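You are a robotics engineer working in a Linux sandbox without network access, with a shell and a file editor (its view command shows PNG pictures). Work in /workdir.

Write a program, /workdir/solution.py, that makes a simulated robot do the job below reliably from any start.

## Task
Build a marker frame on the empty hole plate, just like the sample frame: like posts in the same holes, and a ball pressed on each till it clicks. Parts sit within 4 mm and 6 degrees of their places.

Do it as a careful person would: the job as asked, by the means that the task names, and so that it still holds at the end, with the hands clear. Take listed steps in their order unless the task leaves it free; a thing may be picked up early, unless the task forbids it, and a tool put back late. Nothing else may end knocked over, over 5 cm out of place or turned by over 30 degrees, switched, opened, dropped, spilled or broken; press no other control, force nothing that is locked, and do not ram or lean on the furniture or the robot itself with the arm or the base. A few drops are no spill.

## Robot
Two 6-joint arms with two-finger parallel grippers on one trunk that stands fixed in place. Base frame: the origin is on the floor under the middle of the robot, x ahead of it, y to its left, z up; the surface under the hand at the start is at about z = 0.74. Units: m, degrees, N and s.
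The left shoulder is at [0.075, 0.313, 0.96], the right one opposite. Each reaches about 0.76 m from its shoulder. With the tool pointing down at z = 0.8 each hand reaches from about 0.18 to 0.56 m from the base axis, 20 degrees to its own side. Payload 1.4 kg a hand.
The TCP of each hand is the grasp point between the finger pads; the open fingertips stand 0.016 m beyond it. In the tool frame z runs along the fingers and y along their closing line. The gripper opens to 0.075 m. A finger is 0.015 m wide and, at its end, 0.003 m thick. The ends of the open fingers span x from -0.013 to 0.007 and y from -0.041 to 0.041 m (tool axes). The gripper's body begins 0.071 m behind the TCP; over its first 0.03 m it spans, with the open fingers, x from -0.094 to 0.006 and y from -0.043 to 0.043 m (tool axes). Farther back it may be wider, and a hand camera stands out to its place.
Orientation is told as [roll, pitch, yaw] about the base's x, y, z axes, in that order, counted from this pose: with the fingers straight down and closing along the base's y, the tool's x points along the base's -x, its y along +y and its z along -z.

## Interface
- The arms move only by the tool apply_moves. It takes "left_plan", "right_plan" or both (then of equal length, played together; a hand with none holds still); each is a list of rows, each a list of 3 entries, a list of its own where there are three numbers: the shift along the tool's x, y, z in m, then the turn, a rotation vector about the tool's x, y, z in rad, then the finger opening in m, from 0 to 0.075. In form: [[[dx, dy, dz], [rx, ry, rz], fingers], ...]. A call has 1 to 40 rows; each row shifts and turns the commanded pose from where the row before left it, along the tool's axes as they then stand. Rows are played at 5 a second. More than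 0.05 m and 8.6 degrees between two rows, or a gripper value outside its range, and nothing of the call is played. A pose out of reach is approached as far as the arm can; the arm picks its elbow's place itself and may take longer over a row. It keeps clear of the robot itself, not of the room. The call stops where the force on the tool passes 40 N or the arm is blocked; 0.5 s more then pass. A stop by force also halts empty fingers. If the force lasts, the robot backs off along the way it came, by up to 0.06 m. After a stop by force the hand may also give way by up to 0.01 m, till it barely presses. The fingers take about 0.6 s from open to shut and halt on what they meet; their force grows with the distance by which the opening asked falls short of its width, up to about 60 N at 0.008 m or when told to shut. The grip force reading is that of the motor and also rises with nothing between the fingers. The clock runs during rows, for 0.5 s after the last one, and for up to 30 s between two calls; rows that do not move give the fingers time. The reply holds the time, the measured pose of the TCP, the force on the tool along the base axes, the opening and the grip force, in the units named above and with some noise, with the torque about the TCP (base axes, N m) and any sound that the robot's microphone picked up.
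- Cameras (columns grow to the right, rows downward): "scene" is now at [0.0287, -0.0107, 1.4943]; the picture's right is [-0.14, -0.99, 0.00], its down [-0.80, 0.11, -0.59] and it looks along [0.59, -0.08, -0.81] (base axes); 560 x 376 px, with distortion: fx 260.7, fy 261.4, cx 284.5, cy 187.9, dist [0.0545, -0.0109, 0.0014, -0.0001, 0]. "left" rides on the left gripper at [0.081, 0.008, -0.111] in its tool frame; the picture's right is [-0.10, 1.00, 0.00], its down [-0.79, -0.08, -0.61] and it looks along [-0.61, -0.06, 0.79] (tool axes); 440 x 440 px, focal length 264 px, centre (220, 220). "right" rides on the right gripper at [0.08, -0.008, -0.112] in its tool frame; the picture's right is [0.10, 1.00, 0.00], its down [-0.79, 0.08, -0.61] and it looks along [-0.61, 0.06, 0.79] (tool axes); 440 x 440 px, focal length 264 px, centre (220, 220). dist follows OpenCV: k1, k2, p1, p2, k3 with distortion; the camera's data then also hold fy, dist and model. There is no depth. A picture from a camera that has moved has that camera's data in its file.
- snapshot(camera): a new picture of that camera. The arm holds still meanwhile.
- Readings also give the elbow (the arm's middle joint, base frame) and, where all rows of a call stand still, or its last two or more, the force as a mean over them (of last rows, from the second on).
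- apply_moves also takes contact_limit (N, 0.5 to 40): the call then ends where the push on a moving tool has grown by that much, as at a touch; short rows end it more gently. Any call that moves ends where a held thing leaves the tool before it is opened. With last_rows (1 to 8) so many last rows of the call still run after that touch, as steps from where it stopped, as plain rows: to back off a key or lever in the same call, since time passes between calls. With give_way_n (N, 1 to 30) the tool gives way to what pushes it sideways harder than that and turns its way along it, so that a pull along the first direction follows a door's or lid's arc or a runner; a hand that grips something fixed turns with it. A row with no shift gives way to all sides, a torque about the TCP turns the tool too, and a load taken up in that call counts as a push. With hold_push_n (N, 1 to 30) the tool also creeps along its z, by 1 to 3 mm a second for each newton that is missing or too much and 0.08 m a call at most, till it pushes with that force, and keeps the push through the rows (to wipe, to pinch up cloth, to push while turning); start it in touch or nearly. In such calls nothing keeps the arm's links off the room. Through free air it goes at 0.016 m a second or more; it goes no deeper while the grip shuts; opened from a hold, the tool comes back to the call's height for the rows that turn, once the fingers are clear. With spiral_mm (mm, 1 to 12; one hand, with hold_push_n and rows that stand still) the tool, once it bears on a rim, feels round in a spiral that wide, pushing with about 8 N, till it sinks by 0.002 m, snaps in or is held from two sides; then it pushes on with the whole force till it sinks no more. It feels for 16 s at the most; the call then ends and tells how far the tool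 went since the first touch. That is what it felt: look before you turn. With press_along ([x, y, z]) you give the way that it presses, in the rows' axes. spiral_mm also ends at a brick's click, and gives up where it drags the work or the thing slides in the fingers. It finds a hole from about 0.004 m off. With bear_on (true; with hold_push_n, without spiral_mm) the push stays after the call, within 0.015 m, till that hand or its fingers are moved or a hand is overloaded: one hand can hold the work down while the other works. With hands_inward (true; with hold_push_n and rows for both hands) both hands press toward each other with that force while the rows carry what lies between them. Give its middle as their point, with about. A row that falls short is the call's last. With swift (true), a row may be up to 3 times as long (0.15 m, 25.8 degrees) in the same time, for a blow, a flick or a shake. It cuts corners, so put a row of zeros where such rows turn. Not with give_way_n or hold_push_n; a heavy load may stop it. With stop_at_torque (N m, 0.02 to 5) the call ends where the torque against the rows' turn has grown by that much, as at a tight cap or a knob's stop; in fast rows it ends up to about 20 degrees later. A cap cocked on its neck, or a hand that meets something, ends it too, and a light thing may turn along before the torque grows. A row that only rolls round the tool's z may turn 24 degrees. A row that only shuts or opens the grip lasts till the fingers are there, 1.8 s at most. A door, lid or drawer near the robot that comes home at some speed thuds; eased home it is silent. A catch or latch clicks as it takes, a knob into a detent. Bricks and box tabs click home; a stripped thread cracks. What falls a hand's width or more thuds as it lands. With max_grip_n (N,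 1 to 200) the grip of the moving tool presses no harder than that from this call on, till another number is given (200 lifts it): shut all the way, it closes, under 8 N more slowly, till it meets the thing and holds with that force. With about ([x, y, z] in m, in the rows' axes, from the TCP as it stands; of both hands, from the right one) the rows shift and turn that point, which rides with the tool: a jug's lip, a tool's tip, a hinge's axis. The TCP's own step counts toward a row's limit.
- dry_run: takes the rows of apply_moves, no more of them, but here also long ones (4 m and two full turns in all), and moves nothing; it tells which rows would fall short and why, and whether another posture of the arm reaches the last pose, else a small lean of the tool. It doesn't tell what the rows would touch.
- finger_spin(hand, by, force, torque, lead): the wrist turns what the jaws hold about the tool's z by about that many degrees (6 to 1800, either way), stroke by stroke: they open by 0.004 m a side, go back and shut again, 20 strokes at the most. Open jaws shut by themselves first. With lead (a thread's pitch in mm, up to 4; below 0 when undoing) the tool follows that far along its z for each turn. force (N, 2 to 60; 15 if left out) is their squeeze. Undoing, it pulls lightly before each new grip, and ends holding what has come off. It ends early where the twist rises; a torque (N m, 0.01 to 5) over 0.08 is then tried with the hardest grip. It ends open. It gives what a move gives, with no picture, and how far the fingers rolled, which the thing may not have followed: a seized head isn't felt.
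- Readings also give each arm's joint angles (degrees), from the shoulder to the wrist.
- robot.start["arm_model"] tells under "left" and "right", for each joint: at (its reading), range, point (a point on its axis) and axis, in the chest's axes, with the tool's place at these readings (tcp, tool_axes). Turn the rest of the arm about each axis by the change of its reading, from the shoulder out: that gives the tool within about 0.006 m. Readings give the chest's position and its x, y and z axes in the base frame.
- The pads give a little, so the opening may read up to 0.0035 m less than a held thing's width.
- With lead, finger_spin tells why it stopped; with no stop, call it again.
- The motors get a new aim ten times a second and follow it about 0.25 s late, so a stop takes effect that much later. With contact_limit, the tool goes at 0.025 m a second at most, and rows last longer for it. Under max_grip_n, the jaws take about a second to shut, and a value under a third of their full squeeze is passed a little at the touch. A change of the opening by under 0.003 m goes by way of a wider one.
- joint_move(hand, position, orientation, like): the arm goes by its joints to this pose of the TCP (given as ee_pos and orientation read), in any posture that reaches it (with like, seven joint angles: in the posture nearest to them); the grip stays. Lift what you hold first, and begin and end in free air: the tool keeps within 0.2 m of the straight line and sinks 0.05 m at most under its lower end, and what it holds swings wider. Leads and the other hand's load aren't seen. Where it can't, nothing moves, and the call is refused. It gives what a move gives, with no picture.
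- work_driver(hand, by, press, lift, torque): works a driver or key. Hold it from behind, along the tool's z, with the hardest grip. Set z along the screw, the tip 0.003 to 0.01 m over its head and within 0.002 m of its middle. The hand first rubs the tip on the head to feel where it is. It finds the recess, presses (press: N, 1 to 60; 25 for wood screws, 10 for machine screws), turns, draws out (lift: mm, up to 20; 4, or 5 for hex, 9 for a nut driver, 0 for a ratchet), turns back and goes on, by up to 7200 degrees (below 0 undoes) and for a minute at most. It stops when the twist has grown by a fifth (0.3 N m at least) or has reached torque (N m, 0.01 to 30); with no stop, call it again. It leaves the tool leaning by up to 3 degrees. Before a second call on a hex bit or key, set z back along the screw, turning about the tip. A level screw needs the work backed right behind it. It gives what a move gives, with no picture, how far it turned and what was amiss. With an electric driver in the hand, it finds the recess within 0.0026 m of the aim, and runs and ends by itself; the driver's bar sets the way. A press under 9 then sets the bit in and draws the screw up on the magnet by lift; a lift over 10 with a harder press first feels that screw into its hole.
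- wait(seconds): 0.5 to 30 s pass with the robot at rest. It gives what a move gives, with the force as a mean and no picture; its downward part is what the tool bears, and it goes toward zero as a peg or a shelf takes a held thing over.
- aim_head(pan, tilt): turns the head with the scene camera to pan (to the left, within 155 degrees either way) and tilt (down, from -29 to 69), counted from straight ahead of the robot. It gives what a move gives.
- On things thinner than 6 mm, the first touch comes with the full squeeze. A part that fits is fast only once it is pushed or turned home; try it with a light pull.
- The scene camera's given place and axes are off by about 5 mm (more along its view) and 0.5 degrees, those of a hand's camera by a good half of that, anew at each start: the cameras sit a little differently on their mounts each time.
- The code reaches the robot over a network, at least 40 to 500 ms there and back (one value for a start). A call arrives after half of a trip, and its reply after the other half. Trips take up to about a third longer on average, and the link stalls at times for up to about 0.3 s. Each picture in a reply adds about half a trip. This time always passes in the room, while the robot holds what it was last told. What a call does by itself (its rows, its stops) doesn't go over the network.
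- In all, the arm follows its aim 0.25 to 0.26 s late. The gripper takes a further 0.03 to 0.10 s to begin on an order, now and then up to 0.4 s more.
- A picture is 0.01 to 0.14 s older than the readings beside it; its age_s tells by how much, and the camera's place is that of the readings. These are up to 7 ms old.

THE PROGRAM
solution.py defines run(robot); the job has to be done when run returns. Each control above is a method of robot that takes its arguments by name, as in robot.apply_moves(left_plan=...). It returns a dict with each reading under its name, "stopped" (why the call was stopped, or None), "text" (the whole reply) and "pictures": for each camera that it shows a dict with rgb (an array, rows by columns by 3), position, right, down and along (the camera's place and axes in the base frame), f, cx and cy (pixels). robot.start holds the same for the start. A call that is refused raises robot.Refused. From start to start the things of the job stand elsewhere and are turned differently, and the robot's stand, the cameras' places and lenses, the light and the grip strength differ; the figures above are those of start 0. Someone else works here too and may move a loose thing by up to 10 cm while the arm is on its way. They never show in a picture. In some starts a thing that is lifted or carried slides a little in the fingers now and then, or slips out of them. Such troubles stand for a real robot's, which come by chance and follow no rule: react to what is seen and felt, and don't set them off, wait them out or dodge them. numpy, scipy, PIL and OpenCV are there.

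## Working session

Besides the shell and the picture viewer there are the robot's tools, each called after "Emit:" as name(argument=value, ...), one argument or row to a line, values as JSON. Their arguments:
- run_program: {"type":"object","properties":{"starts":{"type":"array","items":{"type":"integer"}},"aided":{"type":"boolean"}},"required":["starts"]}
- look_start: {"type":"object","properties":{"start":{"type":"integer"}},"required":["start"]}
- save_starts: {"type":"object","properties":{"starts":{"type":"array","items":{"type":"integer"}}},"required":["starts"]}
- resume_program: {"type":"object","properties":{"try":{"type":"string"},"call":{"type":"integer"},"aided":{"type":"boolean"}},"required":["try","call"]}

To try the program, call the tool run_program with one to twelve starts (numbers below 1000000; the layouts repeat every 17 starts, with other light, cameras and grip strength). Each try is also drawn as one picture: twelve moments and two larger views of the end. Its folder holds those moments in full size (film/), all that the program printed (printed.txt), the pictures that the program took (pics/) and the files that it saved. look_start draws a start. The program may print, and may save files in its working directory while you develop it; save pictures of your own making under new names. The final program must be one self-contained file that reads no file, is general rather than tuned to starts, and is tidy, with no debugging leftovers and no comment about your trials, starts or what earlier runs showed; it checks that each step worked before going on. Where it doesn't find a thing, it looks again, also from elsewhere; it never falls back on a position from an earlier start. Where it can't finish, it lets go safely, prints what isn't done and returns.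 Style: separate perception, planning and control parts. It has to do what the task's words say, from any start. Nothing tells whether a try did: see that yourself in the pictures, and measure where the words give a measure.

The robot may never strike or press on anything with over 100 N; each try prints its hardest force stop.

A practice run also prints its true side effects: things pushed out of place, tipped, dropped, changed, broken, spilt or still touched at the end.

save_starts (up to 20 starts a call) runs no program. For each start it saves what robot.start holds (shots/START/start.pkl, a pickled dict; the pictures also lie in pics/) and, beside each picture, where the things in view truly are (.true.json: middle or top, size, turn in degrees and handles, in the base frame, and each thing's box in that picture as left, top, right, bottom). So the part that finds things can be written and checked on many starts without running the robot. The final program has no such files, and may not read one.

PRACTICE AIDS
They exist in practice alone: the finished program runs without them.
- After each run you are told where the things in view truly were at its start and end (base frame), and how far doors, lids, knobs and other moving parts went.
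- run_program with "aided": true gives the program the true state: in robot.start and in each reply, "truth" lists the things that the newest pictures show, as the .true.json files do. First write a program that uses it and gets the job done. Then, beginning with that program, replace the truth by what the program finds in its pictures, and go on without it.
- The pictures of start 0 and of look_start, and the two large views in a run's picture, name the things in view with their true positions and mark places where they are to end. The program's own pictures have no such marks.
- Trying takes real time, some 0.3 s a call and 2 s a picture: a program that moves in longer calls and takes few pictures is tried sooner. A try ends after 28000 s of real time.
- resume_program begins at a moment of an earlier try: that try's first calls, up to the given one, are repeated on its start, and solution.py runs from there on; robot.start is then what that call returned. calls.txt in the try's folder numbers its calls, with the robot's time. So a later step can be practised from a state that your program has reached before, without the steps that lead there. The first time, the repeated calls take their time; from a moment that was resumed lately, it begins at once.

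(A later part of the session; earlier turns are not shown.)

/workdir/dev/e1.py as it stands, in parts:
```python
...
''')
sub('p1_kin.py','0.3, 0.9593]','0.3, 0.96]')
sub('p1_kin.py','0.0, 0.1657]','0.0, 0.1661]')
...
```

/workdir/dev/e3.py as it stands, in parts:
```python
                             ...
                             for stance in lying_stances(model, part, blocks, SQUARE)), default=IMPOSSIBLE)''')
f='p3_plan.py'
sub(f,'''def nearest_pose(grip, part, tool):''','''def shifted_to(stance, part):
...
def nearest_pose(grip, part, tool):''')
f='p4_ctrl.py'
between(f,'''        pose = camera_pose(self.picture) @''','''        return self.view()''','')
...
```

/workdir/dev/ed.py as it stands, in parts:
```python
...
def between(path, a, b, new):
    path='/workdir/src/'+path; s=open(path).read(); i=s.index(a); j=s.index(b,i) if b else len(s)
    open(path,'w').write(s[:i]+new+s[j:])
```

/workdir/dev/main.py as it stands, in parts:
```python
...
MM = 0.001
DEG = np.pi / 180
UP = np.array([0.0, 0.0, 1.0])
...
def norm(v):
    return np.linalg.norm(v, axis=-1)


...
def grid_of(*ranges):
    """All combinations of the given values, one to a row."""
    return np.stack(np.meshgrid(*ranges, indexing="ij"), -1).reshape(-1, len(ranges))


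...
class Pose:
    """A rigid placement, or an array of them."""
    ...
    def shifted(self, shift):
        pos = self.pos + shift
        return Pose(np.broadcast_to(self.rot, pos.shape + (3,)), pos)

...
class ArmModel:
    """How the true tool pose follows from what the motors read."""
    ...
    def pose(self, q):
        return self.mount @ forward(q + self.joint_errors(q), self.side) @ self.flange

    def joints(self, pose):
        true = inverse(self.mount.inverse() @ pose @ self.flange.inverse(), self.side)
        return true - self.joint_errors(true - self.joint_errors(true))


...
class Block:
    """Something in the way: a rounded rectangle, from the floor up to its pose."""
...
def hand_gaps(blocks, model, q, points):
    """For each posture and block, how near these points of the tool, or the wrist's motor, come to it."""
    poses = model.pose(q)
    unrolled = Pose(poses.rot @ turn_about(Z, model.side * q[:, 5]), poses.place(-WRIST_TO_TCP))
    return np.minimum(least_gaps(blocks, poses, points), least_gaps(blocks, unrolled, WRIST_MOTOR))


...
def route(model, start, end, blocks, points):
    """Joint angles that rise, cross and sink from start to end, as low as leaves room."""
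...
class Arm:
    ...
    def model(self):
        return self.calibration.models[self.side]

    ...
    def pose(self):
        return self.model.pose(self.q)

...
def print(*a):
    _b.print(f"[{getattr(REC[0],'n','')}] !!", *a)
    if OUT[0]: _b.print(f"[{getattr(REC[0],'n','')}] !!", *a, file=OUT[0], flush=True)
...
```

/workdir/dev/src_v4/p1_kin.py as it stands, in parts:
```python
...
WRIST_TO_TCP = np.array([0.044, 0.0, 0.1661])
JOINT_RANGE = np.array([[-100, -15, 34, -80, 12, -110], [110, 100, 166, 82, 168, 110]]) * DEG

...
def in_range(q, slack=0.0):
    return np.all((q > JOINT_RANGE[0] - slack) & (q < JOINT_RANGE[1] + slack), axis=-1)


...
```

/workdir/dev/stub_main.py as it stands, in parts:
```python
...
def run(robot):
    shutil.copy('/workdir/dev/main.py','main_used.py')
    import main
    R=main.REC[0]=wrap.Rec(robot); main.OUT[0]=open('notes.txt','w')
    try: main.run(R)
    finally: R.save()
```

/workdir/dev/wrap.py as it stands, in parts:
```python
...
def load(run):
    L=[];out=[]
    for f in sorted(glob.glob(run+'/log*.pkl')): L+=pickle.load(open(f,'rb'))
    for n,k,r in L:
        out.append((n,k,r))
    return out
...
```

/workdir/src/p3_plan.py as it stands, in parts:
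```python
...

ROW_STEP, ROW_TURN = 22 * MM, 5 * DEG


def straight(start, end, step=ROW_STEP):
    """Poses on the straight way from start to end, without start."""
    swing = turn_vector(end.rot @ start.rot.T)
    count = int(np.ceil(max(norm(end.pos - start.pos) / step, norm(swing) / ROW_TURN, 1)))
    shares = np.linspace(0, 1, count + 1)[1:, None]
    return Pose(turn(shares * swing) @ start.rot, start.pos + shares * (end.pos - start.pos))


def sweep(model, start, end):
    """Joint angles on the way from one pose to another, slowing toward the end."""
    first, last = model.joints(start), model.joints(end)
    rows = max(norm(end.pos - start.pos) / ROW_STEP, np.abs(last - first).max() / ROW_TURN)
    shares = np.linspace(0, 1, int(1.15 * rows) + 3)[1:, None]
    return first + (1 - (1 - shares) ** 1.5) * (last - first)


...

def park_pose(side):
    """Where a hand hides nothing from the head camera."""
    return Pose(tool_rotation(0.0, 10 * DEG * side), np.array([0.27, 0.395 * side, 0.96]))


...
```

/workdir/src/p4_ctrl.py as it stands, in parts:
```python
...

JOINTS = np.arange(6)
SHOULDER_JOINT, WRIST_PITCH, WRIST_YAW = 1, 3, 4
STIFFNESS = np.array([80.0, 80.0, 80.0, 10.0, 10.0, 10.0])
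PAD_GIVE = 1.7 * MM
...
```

```bash
cd /workdir; cat src/p2_see.py
```

```text
# =============================================================================
# Perception: pictures
# =============================================================================

TABLE_COLOUR = np.array([0.85, 1.0, 0.86])   # under white light, green set to 1


def table_colour(rgb):
    """The table's colour in a picture: that of its greenest large area."""
    smooth = cv2.blur(rgb.astype(np.float32), (5, 5))
    r, g, b = np.moveaxis(smooth, -1, 0)
    greenness = g / (r + b + 1) * (g > 60)
    return np.median(smooth[np.abs(greenness - np.percentile(greenness, 92)) < 0.015], axis=0)


def camera_pose(picture):
    axes = np.stack([picture["right"], picture["down"], picture["along"]], 1)
    return Pose(Rotation.from_matrix(axes).as_matrix(), np.array(picture["position"], float))


def sample(image, pixels, outside=0.0):
    """Interpolated values of an image at any array of (column, row) places."""
    flat = np.nan_to_num(pixels.reshape(-1, 2), nan=-9).astype(np.float32)
    width = 1024
    padded = np.zeros((-(-max(len(flat), 1) // width) * width, 2), np.float32)
    padded[:len(flat)] = flat
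    values = cv2.remap(image, padded.reshape(-1, width, 2), None, cv2.INTER_LINEAR,
                       borderMode=cv2.BORDER_CONSTANT, borderValue=(outside,) * 3)
    return values.reshape(len(padded), -1)[:len(flat)].reshape(pixels.shape[:-1] + image.shape[2:])


class View:
    """A white-balanced picture with its camera, and the hand if that is in it."""

    def __init__(self, picture, camera, table, tool=None, opening=None):
        self.camera, self.tool, self.opening = camera, tool, opening
        self.focal = np.array([picture["f"], picture.get("fy", picture["f"])])
        self.centre = np.array([picture["cx"], picture["cy"]]) - 0.5
        self.distortion = np.array(picture.get("dist", np.zeros(5)), float)
        self.rgb = (picture["rgb"] * (TABLE_COLOUR / table)).astype(np.float32)
        self.size = np.array(self.rgb.shape[1::-1])

    @property
    def eye(self):
        return self.camera.pos

    def project(self, points):
        local = (points - self.eye) @ self.camera.rot
        flat = local[..., :2] / np.maximum(local[..., 2:], 1e-3)
        if self.distortion.any():
            k1, k2, p1, p2, k3 = self.distortion
            x, y = flat[..., 0], flat[..., 1]
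            r2 = np.minimum(x * x + y * y, 4.0)
            radial = 1 + r2 * (k1 + r2 * (k2 + r2 * k3))
            flat = np.stack([x * radial + 2 * p1 * x * y + p2 * (r2 + 2 * x * x),
                             y * radial + 2 * p2 * x * y + p1 * (r2 + 2 * y * y)], -1)
        return flat * self.focal + self.centre

    def rays(self, pixels):
        flat = ((pixels - self.centre) / self.focal).reshape(-1, 1, 2)
        flat = cv2.undistortPoints(flat, np.eye(3), self.distortion).reshape(pixels.shape)
        return unit(np.concatenate([flat, np.ones_like(flat[..., :1])], -1)) @ self.camera.rot.T

    def at_height(self, points, z):
        """Where the lines of sight through these points come to height z."""
        rays = points - self.eye
        return self.eye + rays * ((z - self.eye[Z]) / np.minimum(rays[..., Z], -1e-4))[..., None]

    def shows(self, points, margin=1.5 * MM):
        """Whether points are in the picture and not behind the hand."""
        pixels = self.project(points)
        shown = np.all((pixels > 3) & (pixels < self.size - 4), axis=-1)
        if self.tool is not None:
            to_tool = self.tool.inverse()
            eye = to_tool.place(self.eye)
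            rays = to_tool.place(points) - eye
            depths = np.minimum(np.arange(0.06, 0.175, 0.0025), norm(rays)[..., None])
            along = eye + unit(rays)[..., None, :] * depths[..., None]
            shown &= ~inside_hand(along, self.opening, margin).any(-1)
        return shown

    @cached_property
    def likeness(self):
        """For each colour that matters, how much every pixel looks like it (0 to 1)."""
        r, g, b = np.moveaxis(self.rgb, -1, 0)
        light = (r + g + b) / 3
        hue = (g - b) / np.maximum(r - b, 0.05)
        scale = np.maximum(light, 0.3)
        warmth, greenness = (r - b) / scale, (g - (r + b) / 2) / scale
        maps = {
            "red": ramp((r - g) / scale, 0.05, 0.4) * ramp(hue, 0.55, 0.35) * ramp(r, 1.15, 0.95),
            "orange": ramp(r - b, 0.4, 0.8) * ramp(hue, 0.2, 0.3) * ramp(hue, 0.65, 0.55),
            "yellow": ramp(warmth, 0.35, 0.65) * ramp(hue, 0.48, 0.6) * ramp(light, 0.12, 0.25),
            "blue": ramp(-warmth, 0.12, 0.5),
            "beige": ramp(warmth, 0.07, 0.13) * ramp(greenness, 0.1, 0.06) * ramp(light, 0.7, 0.95),
            "pale": ramp(greenness, 0.125, 0.06) * ramp(np.abs(warmth), 0.15, 0.08)
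            * ramp(light, 0.45, 0.65),
            "green": ramp(greenness, 0.07, 0.12) * ramp(np.abs(warmth), 0.3, 0.15)
            * ramp(light, 0.3, 0.45),
            "dark": ramp(self.rgb.max(-1), 0.6, 0.35),
        }
        return {name: image.astype(np.float32) for name, image in maps.items()}

    @cached_property
    def contrast(self):
        """Linear colour mixes, in which an edge of that colour keeps its exact place."""
        r, g, b = np.moveaxis(self.rgb, -1, 0)
        light = (r + g + b) / 3
        return {"red": r - g, "yellow": (r + g) / 2 - b, "blue": b - r, "dark": -light,
                "white": self.rgb.min(-1),
                "any": np.stack([light, r + b - 2 * g, 1.2 * (r - b)], -1)}


class Chart:
    """A picture redrawn on a level plane, as if seen from straight above."""

    def __init__(self, view, low, high, cell, z):
        self.low, self.cell = np.array(low[:2]), cell
        xs, ys = np.meshgrid(np.arange(low[X], high[X], cell), np.arange(low[Y], high[Y], cell))
        self.points = np.stack([xs, ys, np.full_like(xs, z)], -1)
        self.pixels = view.project(self.points)
        step = 1 if view.tool is None else 4
        shown = view.shows(self.points[::step, ::step], 3 * MM).astype(np.float32)
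        self.shown = cv2.resize(shown, xs.shape[::-1], interpolation=cv2.INTER_LINEAR)

    def draw(self, image):
        return sample(image, self.pixels)

    def read(self, drawing, points):
        return sample(drawing, (points[..., :2] - self.low) / self.cell)

    def offsets(self, reach):
        """The (x, y) places of the cells of a square filter."""
        steps = spread(reach, self.cell)
        return np.stack(np.meshgrid(steps, steps), -1)


def contrast_filter(inside, outside):
    return (inside / inside.sum() - outside / outside.sum()).astype(np.float32)


# =============================================================================
# Perception: plates, holders and clutter
# =============================================================================

def find_rectangles(chart, drawing, half, count, least):
    """Level poses (yaw up to a half turn) of the best matching rectangles."""
    offsets = chart.offsets(norm(half) + 12 * MM)
    yaws = np.arange(0, 180, 3) * DEG
    scores = []
    for yaw in yaws:
        beyond = np.max(np.abs(offsets @ turn_about(Z, yaw)[:2, :2]) - half, axis=-1)
        kernel = contrast_filter((beyond < 0) & (beyond > -20 * MM), (beyond > 0) & (beyond < 10 * MM))
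        scores.append(cv2.filter2D(drawing, -1, kernel))
    best, yaw_index = np.max(scores, axis=0), np.argmax(scores, axis=0)
    found = []
    while len(found) < count and best.max() > least:
        cell = np.unravel_index(best.argmax(), best.shape)
        found.append(level_pose(*chart.points[cell], yaws[yaw_index[cell]]))
        best[norm(chart.points - chart.points[cell]) < 1.8 * half.min()] = 0
    return found


def ring_response(view, chart):
    distance = norm(chart.offsets(13 * MM))
    kernel = contrast_filter(np.abs(distance - RING_RADIUS) < 1.3 * MM,
                             (distance < 4 * MM) | (np.abs(distance - 11.5 * MM) < 1.3 * MM))
    return cv2.filter2D(chart.draw(view.contrast["white"]), -1, kernel) * chart.shown


def search_plate(view, guess, reach, swing):
    """The level pose near the guess that best explains rings, outline and corner mark.

    Returns it with its score and, for each hole, the nearest ring and its strength.
    """
    span = reach + 0.15
    chart = Chart(view, guess.pos - span, guess.pos + span, 1.5 * MM, PLATE_Z)
    rings = ring_response(view, chart)
    rings = np.clip(rings / max(np.percentile(rings, 99.95), 0.05), 0, 1).astype(np.float32)
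    soft_rings = cv2.GaussianBlur(cv2.dilate(rings, np.ones((5, 5))), (0, 0), 1.5)
    mark = cv2.GaussianBlur(chart.draw(view.likeness["orange"]), (0, 0), 3)
    dark = (chart.draw(view.likeness["dark"]) - 0.5) * chart.shown

    steps = grid_of(spread(reach, 3 * MM), spread(reach, 3 * MM), spread(swing, 1.5 * DEG))
    poses = level_pose(guess.pos[X] + steps[:, 0], guess.pos[Y] + steps[:, 1], PLATE_Z,
                       guess.yaw + steps[:, 2])
    border = np.array([[x, y, 0] for x in (-1, -0.5, 0, 0.5, 1) for y in (-1, -0.33, 0.33, 1)
                       if 1 in (abs(x), abs(y))])
    inner = PLATE_MIDDLE + border * [*(PLATE_HALF - 6 * MM), 0]
    scores = (chart.read(soft_rings, poses.place_all(HOLES)).sum(-1)
              + 4 * chart.read(mark, poses.place(CORNER_MARK))
              + 8 * chart.read(dark, poses.place_all(inner)).mean(-1))
    pose = poses[scores.argmax()]

    around = np.pad(grid_of(*[spread(7 * MM, 0.5 * MM)] * 2), ((0, 0), (0, 1)))
    places = pose.place(HOLES)[:, None] + around
    strength = chart.read(rings, places)
    return pose, scores.max(), places[np.arange(len(HOLES)), strength.argmax(1)], strength.max(1)


def nudged(pose, change):
    return Pose(turn(change[3:]) @ pose.rot, pose.pos + change[:3])


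@dataclass(frozen=True)
class PlateSight:
    """A plate as one picture shows it, with the covariance of (shift, turn)."""
    pose: Pose
    covariance: np.ndarray
    rings: int


def table_share(view, plate):
    """How much of a plate's top shows the table instead, as it does if the plate is a hole off."""
    points = plate_middle(plate).place(grid_of(*np.linspace(7 * MM - PLATE_HALF, PLATE_HALF - 7 * MM, 15).T, [0]))
    return np.mean(sample(view.likeness["green"], view.project(points)) * view.shows(points))


def track_plate(view, guess, least_rings):
    """Fit the plate's full pose to its white rings, from a guess a few mm off."""
    doubt = np.repeat([6 * MM, 1 * DEG], 3)
    spokes = np.tile(heading(np.arange(20) * 18 * DEG), (len(HOLES), 1))
    hole_of = np.repeat(np.arange(len(HOLES)), 20)
    on_ring = HOLES[hole_of] + spokes * RING_RADIUS
    shown = view.shows(guess.place(on_ring), 2.5 * MM)
    change = np.zeros(6)
    for reach in (4.5 * MM, 3.2 * MM, 2.6 * MM):
        pose = nudged(guess, change * doubt)
        steps = np.linspace(-reach, reach, 25)
        profile = sample(view.contrast["white"], view.project(
            pose.place(on_ring[:, None] + spokes[:, None] * steps[:, None])))
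        floor = np.maximum(profile[:, :3].min(1), profile[:, -3:].min(1))
        height = profile.max(1) - floor
        good = shown & (floor < 0.65) & (height > 0.2)
        if good.sum() < 20:
            return None
        weight = np.clip(profile - (floor + 0.4 * height)[:, None], 0, None)[good]
        ridge = on_ring[good] + spokes[good] * (weight @ steps / weight.sum(1))[:, None]
        seen = view.project(pose.place(ridge))
        tangent = view.project(pose.place(ridge + np.cross(UP, spokes[good]) * 1e-4)) - seen
        normal = unit(tangent[:, ::-1] * [1, -1])

        def misfit(values):
            pixels = view.project(nudged(guess, values * doubt).place(on_ring[good]))
            return np.concatenate([dot(pixels - seen, normal) / 0.25, values])

        fit = least_squares(misfit, change, loss="soft_l1")
        change = fit.x
    agreeing = np.bincount(hole_of[good][np.abs(fit.fun[:-6]) < 2], minlength=len(HOLES))
    rings = int(np.sum(agreeing >= 8))
    pose = nudged(guess, change * doubt)
    if rings < least_rings or agreeing.sum() < 0.7 * good.sum() or table_share(view, pose) > 0.04:
        return None
    return PlateSight(pose, np.linalg.inv(fit.jac.T @ fit.jac) * np.outer(doubt, doubt), rings)


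def locate_plate(view, guess, least_rings, reach):
    """The plate's pose in a hand camera's picture, when the guess may be off by reach."""
    pose, score, rings, strength = search_plate(view, guess, reach, 9 * DEG)
    clear = strength > 0.35
    if clear.sum() < 4 or score < 5:
        return None
    doubt = np.repeat([15 * MM, 4 * DEG], 3)
    seen = view.project(rings[clear])

    def misfit(values):
        pixels = view.project(nudged(pose, values * doubt).place(HOLES[clear]))
        return np.concatenate([(pixels - seen).ravel() / 0.7, values])

    change = least_squares(misfit, np.zeros(6), loss="soft_l1").x
    return track_plate(view, nudged(pose, change * doubt), least_rings)


def find_plates(view):
    """Rough poses of the hole plates in the head camera's picture, the clearest first."""
    chart = Chart(view, *WORK_AREA, 4 * MM, (TABLE_Z + PLATE_Z) / 2)
    found = []
    for middle in find_rectangles(chart, chart.draw(view.likeness["dark"]), PLATE_HALF, 4, 0.35):
        tries = []
        for yaw in (middle.yaw, middle.yaw + np.pi):
            pos = middle.pos - turn_about(Z, yaw) @ PLATE_MIDDLE
            tries.append(search_plate(view, level_pose(*pos, yaw), 12 * MM, 6 * DEG)[:2])
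        found.append(max(tries, key=lambda result: result[1]))
    return [pose for pose, score in sorted(found, key=lambda result: -result[1]) if score > 8][:2]


def find_table(view):
    """The middle and half size of the table's top."""
    chart = Chart(view, WORK_AREA[0] - 0.15, WORK_AREA[1] + 0.15, 4 * MM, TABLE_Z)
    green = (chart.draw(view.likeness["green"]) > 0.5).astype(np.uint8)
    labels = cv2.connectedComponents(cv2.morphologyEx(green, cv2.MORPH_OPEN, np.ones((5, 5))))[1]
    areas = np.bincount(labels.ravel(), minlength=2)
    top = chart.points[(labels > 0) & (areas[labels] > areas[1:].max() / 20)]
    low, high = np.percentile(top, [0.1, 99.9], axis=0)
    return level_pose(*(low + high) / 2, 0), (high - low)[:2] / 2


def find_holders(view):
    """The poses of the holders' tops.  The one with dark holes is the thicker."""
    chart = Chart(view, *WORK_AREA, 3 * MM, PEG_HOLDER_Z)
    poses = find_rectangles(chart, chart.draw(view.likeness["beige"]), HOLDER_HALF, 2, 0.45)
    nests = HOLDER_NESTS[:, None] + grid_of(*[spread(8 * MM, 2 * MM)] * 2, [0])
    lights = [sample(view.contrast["white"], view.project(pose.place(nests))) for pose in poses]
    shades = [np.median(light.min(1)) / np.median(light) for light in lights]
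    limit = np.mean(shades) if len(shades) == 2 else 0.62
    return [Pose(pose.rot, view.at_height(pose.pos, HOLE_HOLDER_Z if shade < limit else PEG_HOLDER_Z))
            for pose, shade in zip(poses, shades)]


def find_bulky_things(view):
    """Large coloured patches, as (pose of the highest that their top may be, half size)."""
< truncated lines 312-517 >
...5] * lean) @ frame[:2]))

    values = np.zeros(6)
    if start is not None:
        values[:3] = frame @ (start.origin - guess.origin) / shift
        values[3:5] = frame[:2] @ start.axis / max(dot(start.axis, guess.axis), 0.3) / lean
    for reach in reaches:
        part = placed(values)
        seen, normals, usable, found = [], [], [], []
        for contrast, points, tangents, inner in outline(view.eye, part, viewpoint):
            pixels = view.project(points)
            normal = unit((view.project(points + 1e-4 * tangents) - pixels)[:, ::-1] * [1, -1])
            normal *= np.sign(dot(normal, pixels - view.project(inner)))[:, None]
            offset, there = find_edges(view, contrast, pixels, normal, reach)
            seen.append(pixels + normal * offset[:, None])
            normals.append(normal)
            found.append(there)
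            shown = view.shows(points, 1.2 * MM) & clear_of_itself(view.eye, part, contrast, points)
            usable.append(shown & (there | (contrast != "dark")))
        seen, normals, usable, found = map(np.concatenate, (seen, normals, usable, found))
        good = usable & found
        if good.sum() < 6:
            return guess, 0.0

        def gaps(trial):
            points = np.vstack([piece[1] for piece in outline(view.eye, placed(trial), viewpoint)])
            fringe = 0.15 * trial[5] - GLOW if guess.kind is BALL else COLOUR_FRINGE + 0.3 * trial[5]
            return dot(view.project(points[good]) - seen[good], normals[good]) - fringe

        def misfit(trial):
            gap = gaps(trial)
            softened = gap / (1 + (gap / (0.35 * reach)) ** 2) ** 0.4
            return np.concatenate([softened / (0.2 * np.sqrt(good.sum() / 8)), trial])

        values = least_squares(misfit, values, diff_step=None, method="lm").x
    return placed(values), np.sum(np.abs(gaps(values)) < 0.7) / usable.sum()


def measure_resting(view, part):
    """Refine a part that stands or lies at a known height; also tells how well it fits."""
    if part.upright:
        fitted, agreement = fit_part(view, part, Doubt((4 * MM, 4 * MM, 3 * MM), (0.1 * DEG, 0.1 * DEG)))
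    else:
        fitted, agreement = fit_part(view, part, Doubt((3 * MM, 4 * MM, 4 * MM), (0.1 * DEG, 8 * DEG)),
                                     unit(np.cross(UP, part.axis)))
    return replace(part, origin=view.at_height(fitted.origin, part.origin[Z]), axis=fitted.axis), agreement


def pinpoint(far_eye, far_point, near_eye, near_point):
    """The point on the near line of sight that best suits the far one and the height given."""
    far_ray, near_ray = unit(far_point - far_eye), unit(near_point - near_eye)
    slopes = np.r_[np.cross(far_ray, near_ray) / (0.7 * MM), near_ray[Z] / (0.9 * MM)]
    misses = np.r_[np.cross(far_ray, far_point - near_point) / (0.7 * MM), 0]
    return near_point + near_ray * (slopes @ misses) / (slopes @ slopes)


def socket_votes(view, middle, plates):
    """For each of BALL_AXES, how well the black round a ball suits a socket that points so."""
    ray = unit(middle - view.eye)
    plane = np.array(across(ray))
    offsets = grid_of(*[spread(23 * MM, 1 * MM)] * 2)
    points = middle + offsets @ plane
    known = view.shows(points)
    on_ball = norm(offsets) < BALL.radius
    for plate in plates:
        for z in (TABLE_Z, PLATE_Z):
            known &= on_ball | ~covers(plate_middle(plate), PLATE_HALF, view.at_height(points, z), 3 * MM)
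    r, g, b = sample(view.rgb, view.project(points)).T
    light = (r + g + b) / 3
    black = (ramp(light / max(np.percentile(light[on_ball], 80), 0.05), 0.47, 0.18)
             * ramp((g - (r + b) / 2) / np.maximum(light, 0.25), 0.21, 0.1))

    pointing = -BALL_AXES @ plane.T
    sine, cosine = norm(pointing)[:, None], (BALL_AXES @ ray)[:, None]
    along = unit(pointing) @ offsets.T
    aside = (unit(pointing)[:, ::-1] * [1, -1]) @ offsets.T
    bulge = np.abs(cosine) * np.sqrt(np.maximum(SOCKET_RADIUS ** 2 - aside ** 2, 0))
    socket = ((np.abs(aside) < SOCKET_RADIUS) & (along > 10 * MM * sine - bulge)
              & (along < BALL.below * sine + bulge) & (~on_ball | (cosine > 0)))
    return socket @ ((black - 0.33) * known) + 9 * (BALL_TILTS <= LYING_BALL_TILT)


def stud_end_first(view, post):
    """Turn a lying post's axis so that it runs from the broad foot to the thin stud."""
    def stub_width(end, outward):
        sideways = unit(np.cross(outward, end - view.eye))
        along, aside = np.meshgrid(np.linspace(7, 14, 8) * MM, spread(9 * MM, 0.5 * MM))
        points = end + along[..., None] * outward + aside[..., None] * sideways
        colours = sample(view.contrast["any"], view.project(points))
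        ground = np.linspace(colours[:3].mean(0), colours[-3:].mean(0), len(colours))
        return np.mean(np.minimum(norm(colours - ground), 0.15) * (np.abs(aside) < 4.5 * MM))

    top = post.at(post.kind.body)
    if stub_width(post.origin, -post.axis) >= stub_width(top, post.axis):
        return post
    return Part(post.kind, top, -post.axis)


def settle_ball(view, ball, votes, support, plates):
    """Tell from a ball's size and socket, and from earlier votes, what it rests on and how."""
    middle = fit_part(view, ball, Doubt((15 * MM,) * 3, (0.1 * DEG,) * 2))[0].origin
    floors = np.array([support(point) for point in middle + 12 * MM * heading(np.arange(8) * 45 * DEG)])
    standing, lying = (min(floors + lift - middle[Z], key=abs) for lift in (BALL.below, BALL.radius))
    odds = min((lying / (3.5 * MM)) ** 2, 4) - min((standing / (3.5 * MM)) ** 2, 4)
    votes = votes + socket_votes(view, middle, plates) + 2.5 * odds * (BALL_TILTS == 0)
    miss = lying if votes.argmax() else standing
    height = middle[Z] + miss * (miss > -5 * MM)
    note(None, "settle", middle[Z] / MM, odds, miss / MM, "margin", votes[0] - votes[1:].max())  # dbg
    return Part(BALL, view.at_height(middle, height), BALL_AXES[votes.argmax()], votes)


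def study_part(view, guess, support, known, plates):
    """Find a part near a guess in a hand camera's picture, and how it stands or lies."""
    kind = guess.kind
    likeness = likeness_without(view, kind, known)
    floor = (lambda _: guess.origin[Z] - BALL.below) if kind is BALL else support
    seed = spot_part(view, kind, guess.middle, 22 * MM, 1.5 * MM, floor, likeness)[0][1].middle
    options = [(0.0, None)]
    for score, part in spot_part(view, kind, seed, 5 * MM, 0.6 * MM, floor, likeness):
        if score > 0.45:
            if kind is BALL:
                unmoved = norm(part.origin - guess.origin) < 13 * MM
                part = settle_ball(view, part, unmoved * guess.votes, support, plates)
            elif not part.upright:
                part = stud_end_first(view, part)
            part, agreement = measure_resting(view, part)
            note(None, "study", score, agreement, part)  # dbg
            if agreement > 0.35:
                options.append((score + 2 * agreement, part))
    return max(options, key=score_of)[1]


def refit_held(view, guess):
    """The held part as the picture shows it, also if it has slid; None if it is not there."""
    sideways = view.tool.rot[:, Y]
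    part, agreement = fit_part(view, guess, Doubt((3 * MM, 1 * MM, 3 * MM), (1 * DEG, 0.5 * DEG)), sideways)
    if agreement < 0.5:
        slide = unit(np.cross(sideways, guess.origin - view.eye))
        starts = [replace(guess, origin=guess.origin + way * slide) for way in spread(9 * MM, 3 * MM)]
        part, agreement = max((fit_part(view, guess, Doubt((6 * MM, 1 * MM, 6 * MM), (4 * DEG, 0.5 * DEG)),
                                        sideways, start) for start in starts), key=lambda fit: fit[1])
        note(None, "WIDE REFIT", agreement, (part.origin - guess.origin) / MM, angle_between(part.axis, guess.axis) / DEG)  # dbg
    note(None, "refit", agreement)  # dbg
    return part if agreement > 0.4 else None


def find_post(view, guess, reach):
    """A post in its hole, which may lean a little; None if it does not show there."""
    post, agreement = fit_part(view, guess, Doubt((reach, reach, 0.05 * MM), (1.5 * DEG, 1.5 * DEG)))
    note(None, "post", agreement, (post.at(post.kind.body) - guess.at(post.kind.body)) / MM)  # dbg
    return post if agreement > 0.25 else None


def colour_cover(view, part):
    """The share of a post's body or a ball that shows its colour; NaN if it is hidden."""
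    ray = unit(part.middle - view.eye)
    sideways = unit(np.cross(part.axis, ray)) * part.kind.radius
    lengthwise = np.cross(ray, sideways) if part.kind is BALL else part.axis * part.kind.body / 2
    pattern = grid_of(np.linspace(-0.7, 0.7, 7), [-0.4, 0, 0.4])
    points = part.middle + pattern @ np.array([lengthwise, sideways])
    shown = view.shows(points)
    if shown.mean() < 0.6:
        return np.nan
    return sample(view.likeness[part.kind.colour], view.project(points[shown])).mean()


def read_pattern(view, plate):
    """The kind of post in each hole of a finished frame."""
    pattern = {}
    for hole in range(len(HOLES)):
        scores = [colour_cover(view, seated(kind, plate, hole))
                  * colour_cover(view, seated(BALL, plate, hole, kind)) for kind in POSTS]
        if np.nan_to_num(scores).max() > 0.12:
            pattern[hole] = POSTS[np.nanargmax(scores)]
    return pattern


def find_loose_parts(view, support, known, plates, clutter):
    """The posts and balls that stand or lie about on the table, other than those known."""
    ground = view.likeness["green"] + view.likeness["beige"]
    ring = heading(np.arange(16) * 22.5 * DEG) * 24 * MM
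    marks = np.array([plate.place(CORNER_MARK) for plate in plates])
    parts = []
    for kind in (*POSTS, BALL):
        for score, part in spot_parts(view, kind, support, known):
            behind = view.at_height(part.middle, TABLE_Z)
            on_plate = any(covers(plate_middle(plate), PLATE_HALF, point)
                           for plate in plates for point in (behind, part.middle))
            if (score > (0.55 if kind is BALL else 0.45)
                    and (on_plate or sample(ground, view.project(part.middle + ring)).mean() > 0.3)
                    and norm(marks - view.at_height(part.middle, PLATE_Z)).min() > 13 * MM
                    and not any(covers(pose, half, behind, 4 * MM) for pose, half in clutter)):
                parts.append(part)
    return parts


def find_fingertip(view, sign):
    """The pixel of one fingertip in front of the plain table, or None."""
    tip = FINGER_TIP * [1, sign, 1] + [0, sign * view.opening / 2, 0]
    expected, root = view.project(view.tool.place(np.array([tip, tip + np.array([-5.5, 3 * sign, -20]) * MM])))
    forth = unit(expected - root)
    aside = forth[::-1] * [-1, 1]
    along, side = np.arange(-32, 24, 0.25), np.arange(-22, 22, 0.25)
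    patch = sample(view.rgb, expected + along[:, None, None] * forth + side[:, None] * aside)[..., 1]
    finger, table = np.percentile(patch, 3), np.median(patch[-40:])
    labels = cv2.connectedComponents((patch < (finger + table) / 2).astype(np.uint8))[1]
    if table < 0.6 or not labels[0].any():
        return None
    rows, columns = np.nonzero(labels == np.bincount(labels[0][labels[0] > 0]).argmax())
    end = rows > rows.max() - 12
    if not 140 < end.sum() < 330 or rows.max() > len(along) - 16:
        return None
    return (expected + forth * (along[0] + 0.25 * (rows[end].mean() + 5))
            + aside * (side[0] + 0.25 * columns[end].mean()))


def camera_shift(view):
    """How far a hand's camera sits from its given place (tool frame), by the fingertips."""
    pixels = [find_fingertip(view, sign) for sign in (-1, 1)]
    if any(pixel is None for pixel in pixels):
        return None
    rays = view.rays(np.array(pixels)) @ view.tool.rot
    span = np.array([0, view.opening + 2 * FINGER_TIP[Y], 0])
    depths = np.linalg.lstsq(np.stack([-rays[0], rays[1]], 1), span, rcond=None)[0]
    tips = rays * depths[:, None]
    shift = FINGER_TIP * [1, 0, 1] - tips.mean(0) - view.tool.inverse().place(view.eye)
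    return shift if norm(tips[1] - tips[0] - span) < 1 * MM and norm(shift) < 14 * MM else None


# =============================================================================
# Perception: the arms' true poses
# =============================================================================

class Calibration:
    """A Kalman filter over both arms' errors and the plate's place, fed by plate sights."""
    SIGHT_NOISE = np.diag(np.repeat([0.6 * MM, 0.12 * DEG], 3) ** 2)

    def __init__(self):
        size = len(ArmModel.SPREAD)
        self.slots = {side: slice(i * size, (i + 1) * size) for i, side in enumerate(SIDES.values())}
        self.state = np.concatenate([ArmModel.typical(side).values for side in self.slots] + [np.zeros(3)])
        self.covariance = np.diag(np.concatenate([ArmModel.SPREAD] * 2 + [np.ones(3)]) ** 2)
        self.models = {}
        self._publish()

    def _publish(self):
        self.models = {side: ArmModel(side, self.state[slot].copy()) for side, slot in self.slots.items()}

    @staticmethod
    def _plate_of(state):
        return level_pose(state[-3], state[-2], PLATE_Z, state[-1])

    @property
    def plate(self):
        return self._plate_of(self.state)

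    def place_plate(self, pose, shift=10 * MM, swing=1.5 * DEG):
        """Start afresh from a rough pose of the plate."""
        self.state[-3:] = pose.pos[X], pose.pos[Y], pose.yaw
        self.covariance[-3:, :] = self.covariance[:, -3:] = 0
        self.loosen_plate(shift, swing)

    def loosen_plate(self, shift, swing):
        self.covariance[-3:, -3:] += np.diag([shift, shift, swing]) ** 2

    def learn(self, side, q, tool, sight):
        """Take in a sight of the plate, made with joints q while the tool was thought at tool."""
        plate_in_tool = tool.inverse() @ sight.pose

        def misfit(state):
            seen = ArmModel(side, state[self.slots[side]]).pose(q) @ plate_in_tool
            plate = self._plate_of(state)
            return np.concatenate([seen.pos - plate.pos, turn_vector(seen.rot @ plate.rot.T)])

        def slopes(state):
            here = misfit(state)
            return here, np.array([misfit(state + step) - here for step in 1e-6 * np.eye(len(state))]).T / 1e-6

        noise = sight.covariance + self.SIGHT_NOISE
        error, slope = slopes(self.state)
        if error @ np.linalg.solve(slope @ self.covariance @ slope.T + noise, error) > 30:
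            self.loosen_plate(30 * MM, 10 * DEG)
        state = self.state
        for _ in range(2):
            gain = self.covariance @ slope.T @ np.linalg.inv(slope @ self.covariance @ slope.T + noise)
            state = self.state - gain @ (error + slope @ (self.state - state))
            error, slope = slopes(state)
        keep = np.eye(len(state)) - gain @ slope
        self.covariance = keep @ self.covariance @ keep.T + gain @ noise @ gain.T
        self.state = state
        self._publish()
```

```bash
cd /workdir; cat > dev/routes.py <<'E'
"""Replay runs with the code that they used; keep every route request in runs/X/routes.pkl."""
import sys,glob,importlib.util,pickle,io,contextlib,numpy as np,cv2
sys.path.insert(0,'/workdir/dev');import wrap
cv2.setNumThreads(1)
def go(run):
    spec=importlib.util.spec_from_file_location('used',run+'/main_used.py');M=importlib.util.module_from_spec(spec);sys.modules['used']=M;spec.loader.exec_module(M)
    R=M.REC[0]=wrap.Rec(None,run);M.OUT[0]=open('/dev/null','w');out=[]
    f=M.route
    def g(model,start,end,blocks,points):
        path=f(model,start,end,blocks,points)
        out.append(dict(n=R.n,side=model.side,values=model.values,start=(start.rot,start.pos),end=(end.rot,end.pos),blocks=[(b.pose.rot,b.pose.pos,b.half,b.radius,b.room) for b in blocks],points=points,path=path))
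        return path
    M.route=g
    with contextlib.redirect_stdout(io.StringIO()):
        try:M.run(R)
        except wrap.End as e:sys.stderr.write(f'{run} {e}\n')
    pickle.dump(out,open(run+'/routes.pkl','wb'))
    return len(out)
if __name__=='__main__':
    from multiprocessing import Pool
    runs=sorted(r for p in sys.argv[1:] for r in glob.glob('/workdir/runs/'+p))
    with Pool(2,maxtasksperchild=1) as p:print(p.map(go,runs,1))
E
export OMP_NUM_THREADS=1 OPENBLAS_NUM_THREADS=1; time python3 dev/routes.py '025_*'
```

```text
[72, 71, 47, 64, 93, 78, 70, 75]/workdir/runs/025_start41 replay diverged at 263: apply_moves vs joint_move

real	5m50.561s
user	11m11.465s
sys	0m4.847s
```

```bash
cd /workdir; cat > dev/t_route.py <<'E'
import sys,glob,pickle,time,numpy as np
sys.path.insert(0,'/workdir/dev');import main as M
np.set_printoptions(suppress=True,precision=0,linewidth=200)
tot=0;worst=0
for f in sorted(glob.glob('/workdir/runs/*/routes.pkl')):
    for r in pickle.load(open(f,'rb')):
        model=M.ArmModel(r['side'],r['values']);blocks=[M.Block(M.Pose(a,b),h,rad,room) for a,b,h,rad,room in r['blocks']]
        def info(path):
            if path is None:return None
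            q=np.vstack([model.joints(M.Pose(*r['start'])),path]); P=model.pose(q)
            far=(M.norm((P.pos-r['start'][1])[:,:2])>0.012)&(M.norm((P.pos-r['end'][1])[:,:2])>0.012)
            if not far.any():return 0.1,len(path)
            return M.hand_gaps(blocks,model,q[far],r['points']).min(),len(path)
        old=info(r['path']);tot+=1
        t=time.time();new=info(M.route(model,M.Pose(*r['start']),M.Pose(*r['end']),blocks,r['points']));t=time.time()-t;worst=max(worst,t)
        if old is None or new is None or old[0]<0.021 or new[0]<0.021 or abs(old[1]-new[1])>3:
            print(f.split('/')[-2],r['n'],r['side'],r['start'][1]*1000,r['end'][1]*1000,old and '%.0f %d'%(old[0]*1000,old[1]),'->',new and '%.0f %d'%(new[0]*1000,new[1]),'%.1fs'%t)
print(tot,worst)
E
python3 dev/t_route.py
```

```text
025_start39 119 1 [500. 355. 820.] [537. 110. 837.] 21 23 -> 21 23 0.1s
025_start42 223 -1 [478. 193. 815.] [ 604. -122.  837.] -3 22 -> -3 22 0.1s
025_start43 374 -1 [ 364. -219.  778.] [318. 217. 788.] -11 35 -> -11 35 0.1s
025_start48 144 -1 [505. 166. 811.] [ 597. -170.  836.] 3 27 -> 3 27 0.1s
025_start48 186 -1 [568. 139. 834.] [ 594. -122.  855.] 7 20 -> 7 20 0.1s
025_start48 208 1 [267. 397. 961.] [735. 136. 856.] 20 31 -> 20 31 0.0s
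025_start48 242 1 [738. 134. 798.] [336. -16. 800.] 14 36 -> 14 36 0.1s
570 0.14644455909729004
```

```bash
cd /workdir; rm -rf dev/src_v5; cp -r src dev/src_v5; python3 - <<'E'
import sys;sys.path.insert(0,'dev');from ed import *
between('p3_plan.py','def sweep(','def park_pose','''def sweep(model, start, end, arch):
    """Joint angles from one pose to another, slowing toward the end; midway the shoulder lifts by arch."""
    first, last = model.joints(start), model.joints(end)
    rows = max(norm(end.pos - start.pos) / ROW_STEP, np.abs(last - first).max() / ROW_TURN) + 2 * arch / ROW_TURN
    shares = 1 - (1 - np.linspace(0, 1, int(1.15 * rows) + 3)[1:, None]) ** 1.5
    return first + shares * (last - first) - arch * np.sin(np.pi * shares) * (JOINTS == SHOULDER_JOINT)


def route(model, start, end, blocks, points):
    """Joint angles that rise, cross and sink from start to end, as low as leaves room."""
    best = (np.inf, None)
    for arch, level in grid_of(ARCHES, np.arange(min(start.pos[Z], end.pos[Z]), 1.0, 10 * MM)):
        first, last = (pose.shifted(max(level - pose.pos[Z], 0) * UP) for pose in (start, end))
        if not in_range(model.joints(first), 6 * DEG) or not in_range(model.joints(last), 6 * DEG):
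            continue
        crossing = sweep(model, first, last, arch)
        path = [model.joints(straight(start, first))] if level > start.pos[Z] else []
        path += [crossing] + ([model.joints(straight(last, end, 15 * MM))] if level > end.pos[Z] else [])
        path = np.vstack(path)
        if not in_range(path, 6 * DEG).all():
            continue
        halfway = (crossing + np.vstack([model.joints(first), crossing[:-1]])) / 2
        gaps = hand_gaps(blocks, model, np.vstack([crossing, halfway]), points)
        lack = np.sum(np.maximum(TRAVEL_ROOM - gaps, 0) ** 2)
        if lack < best[0]:
            best = (lack, path)
        if lack == 0:
            break
    return best[1]


''')
sub('p3_plan.py','ROW_STEP, ROW_TURN = 22 * MM, 5 * DEG\n','ROW_STEP, ROW_TURN = 22 * MM, 5 * DEG\nTRAVEL_ROOM = 24 * MM\nARCHES = np.array([0, 5, 10, 15]) * DEG\n')
sub('p4_ctrl.py','''JOINTS = np.arange(6)
SHOULDER_JOINT, WRIST_PITCH, WRIST_YAW = 1, 3, 4
''','')
sub('p1_kin.py','JOINT_RANGE = np.array(','''JOINTS = np.arange(6)
SHOULDER_JOINT, WRIST_PITCH, WRIST_YAW = 1, 3, 4
JOINT_RANGE = np.array(''')
E
bash dev/build.sh; python3 dev/t_route.py
```

```text
025_start39 119 1 [500. 355. 820.] [537. 110. 837.] 21 23 -> 31 26 0.1s
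025_start42 223 -1 [478. 193. 815.] [ 604. -122.  837.] -3 22 -> 24 32 0.3s
025_start43 374 -1 [ 364. -219.  778.] [318. 217. 788.] -11 35 -> 28 42 0.4s
025_start48 144 -1 [505. 166. 811.] [ 597. -170.  836.] 3 27 -> 27 29 0.2s
025_start48 186 -1 [568. 139. 834.] [ 594. -122.  855.] 7 20 -> 26 22 0.1s
025_start48 208 1 [267. 397. 961.] [735. 136. 856.] 20 31 -> 24 34 0.1s
025_start48 242 1 [738. 134. 798.] [336. -16. 800.] 14 36 -> 34 36 0.2s
025_start49 145 1 [508. 279. 837.] [488. 131. 855.] 24 12 -> 24 16 0.0s
570 0.3929860591888428
```

```bash
cd /workdir; grep -n "does not go on" runs/02[45]*/notes.txt; cat dev/t_bias.py; python3 dev/t_bias.py '025_*' | tail -70
```

```text
runs/025_start45/notes.txt:623:[423] !! the ball at A3 does not go on
from rp import *
import collections
E={};rows=collections.defaultdict(list)
for e in views(sys.argv[1],lambda e:e['name'] in('refit_held','find_post') and e['args'][0].kind is BALL or e['name']=='find_post'):
    k=(e['run'],e['n']);E.setdefault(k,{}).setdefault(e['name'],e)
    d=E[k]
    if len(d)==2 and e['name']=='find_post':
        del E[k]
        h,p=d['refit_held'],d['find_post']
        if h['result'] is None or p['result'] is None:continue
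        v=h['view'];g=h['args'][0];f=h['result'];ray=unit(f.tip-v.eye);tip=v.eye+ray*dot(g.tip-v.eye,ray);ball=g.origin+tip-g.tip
        post=p['result'];seat=p['args'][0];tb=true_part(h,f);tp=true_part(p,seat)
        if not tb or not tp or tp['tilt']>0:continue
        top=post.at(post.kind.body);top0=seat.at(post.kind.body)
        if ball[2]-top[2]<0.031 or ball[2]-top[2]>0.046:continue
        fw=unit(ray*[1,1,0]);B=np.array([fw,np.cross(UP,fw),UP])
        true=np.array(tb['centre'])+4*MM*UP-(np.array(tp['centre'])+(post.kind.body/2+3*MM)*UP)
        rows[(e['run'],str(np.round(seat.origin[:2],2)),post.kind.name[0])].append(np.r_[B@(ball-top0-true),B@(f.origin-top0-true),(B@(top-top0))[:2],angle_between(ray,-UP)/DEG*MM]*1000)
A=[]
for k,r in rows.items(): m=np.mean(r,0);A.append(m);print(k,len(r),m)
A=np.array(A);print('mean',A.mean(0));print('sd  ',A.std(0))
('025_start39', '[0.59 0.06]', 'l') 3 [ 1.17  0.2  -1.48 -4.27  0.2   0.17  0.89 -0.1  72.43]
('025_start39', '[0.54 0.11]', 'm') 2 [-0.71 -0.87 -0.7  -3.23 -0.81  1.51  0.1  -0.18 49.01]
('025_start39', '[0.58 0.16]', 'l') 4 [-2.8   1.07 -2.49 -0.6   1.07 -4.39 -0.59 -0.05 53.59]
('025_start39', '[0.6  0.01]', 'm') 2 [ 0.34 -0.17 -1.26 -4.66 -0.24  0.67 -0.85 -0.13 69.05]
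('025_start39', '[0.48 0.16]', 's') 2 [-0.17  0.04  0.54  1.77  0.07 -0.43 -0.89 -0.18 65.96]
('025_start39', '[0.5  0.01]', 's') 3 [-0.91  0.71 -0.2  -3.3   0.72  1.56  0.3   0.09 53.51]
('025_start43', '[0.49 0.13]', 'l') 2 [-0.34 -0.2  -0.51 -2.9  -0.17  2.23  0.09 -0.06 44.1 ]
('025_start43', '[0.39 0.13]', 'l') 8 [ 1.2   0.77 -0.21  3.01  0.7  -1.63 -0.83  0.19 54.68]
('025_start43', '[0.39 0.03]', 's') 2 [-0.06  0.33 -0.16 -3.43  0.33  3.65  0.62  0.11 40.4 ]
('025_start43', '[0.54 0.03]', 's') 2 [-0.45 -0.16  0.68  1.26 -0.1  -0.36 -0.64  0.1  61.51]
('025_start43', '[0.43 0.09]', 'm') 2 [-0.83 -0.2   0.4  -2.68 -0.21  2.58 -0.07 -0.22 35.49]
('025_start43', '[0.54 0.14]', 'm') 1 [-1.53  0.01 -0.55 -3.58  0.05  0.71 -1.82 -0.66 58.36]
('025_start43', '[0.54 0.13]', 'm') 1 [-2.01 -0.66  0.19 -4.27 -0.44  1.52 -1.56 -0.32 58.86]
('025_start45', '[0.62 0.02]', 'm') 3 [ 1.3   0.08 -1.2  -2.37  0.05  0.02 -0.23 -0.17 71.61]
('025_start45', '[0.5  0.15]', 's') 3 [-0.72  0.07  0.13 -4.17  0.07  4.49  0.33 -0.11 38.18]
('025_start45', '[0.61 0.07]', 'l') 3 [ 1.   -0.66  0.22  3.22 -0.59 -0.93  0.57 -0.04 64.64]
('025_start45', '[0.56 0.11]', 'm') 3 [-0.02  0.06  0.54  1.84  0.04 -0.83  0.01 -0.11 56.01]
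('025_start45', '[0.52 0.  ]', 's') 2 [-1.17  0.49 -1.16 -5.02  0.45  1.    0.14 -0.16 60.71]
('025_start45', '[0.6  0.17]', 'l') 7 [-2.    0.23 -0.2  -4.24  0.21  1.04  1.04 -0.09 59.18]
('025_start45', '[0.6  0.16]', 'l') 11 [-2.33  0.22  0.09 -3.8   0.14  1.07  0.94 -0.03 55.78]
('025_start49', '[0.58 0.07]', 's') 2 [ 0.21  0.18 -0.77 -1.26  0.24 -0.32 -0.71 -0.24 69.95]
('025_start49', '[0.53 0.16]', 'm') 2 [ 0.4   0.41  0.68  1.65  0.34 -0.37 -0.79 -0.08 54.18]
('025_start49', '[ 0.45 -0.01]', 's') 2 [-1.32  0.14 -0.19 -4.54  0.1   3.09  0.27  0.22 44.84]
('025_start49', '[0.4  0.08]', 'l') 2 [ 0.2   0.25  0.28  1.43  0.31 -1.02 -0.6  -0.44 49.99]
('025_start49', '[0.47 0.06]', 'm') 2 [-0.34 -0.07 -1.17 -4.68 -0.22  0.92 -0.13  0.16 63.87]
('025_start49', '[0.49 0.13]', 'l') 2 [-1.02 -0.63 -0.99 -3.34 -0.61  2.18  0.3  -0.17 39.63]
mean [-0.5   0.06 -0.37 -2.01  0.06  0.7  -0.16 -0.1  55.6 ]
sd   [ 1.08  0.44  0.77  2.66  0.42  1.8   0.72  0.19 10.39]
```

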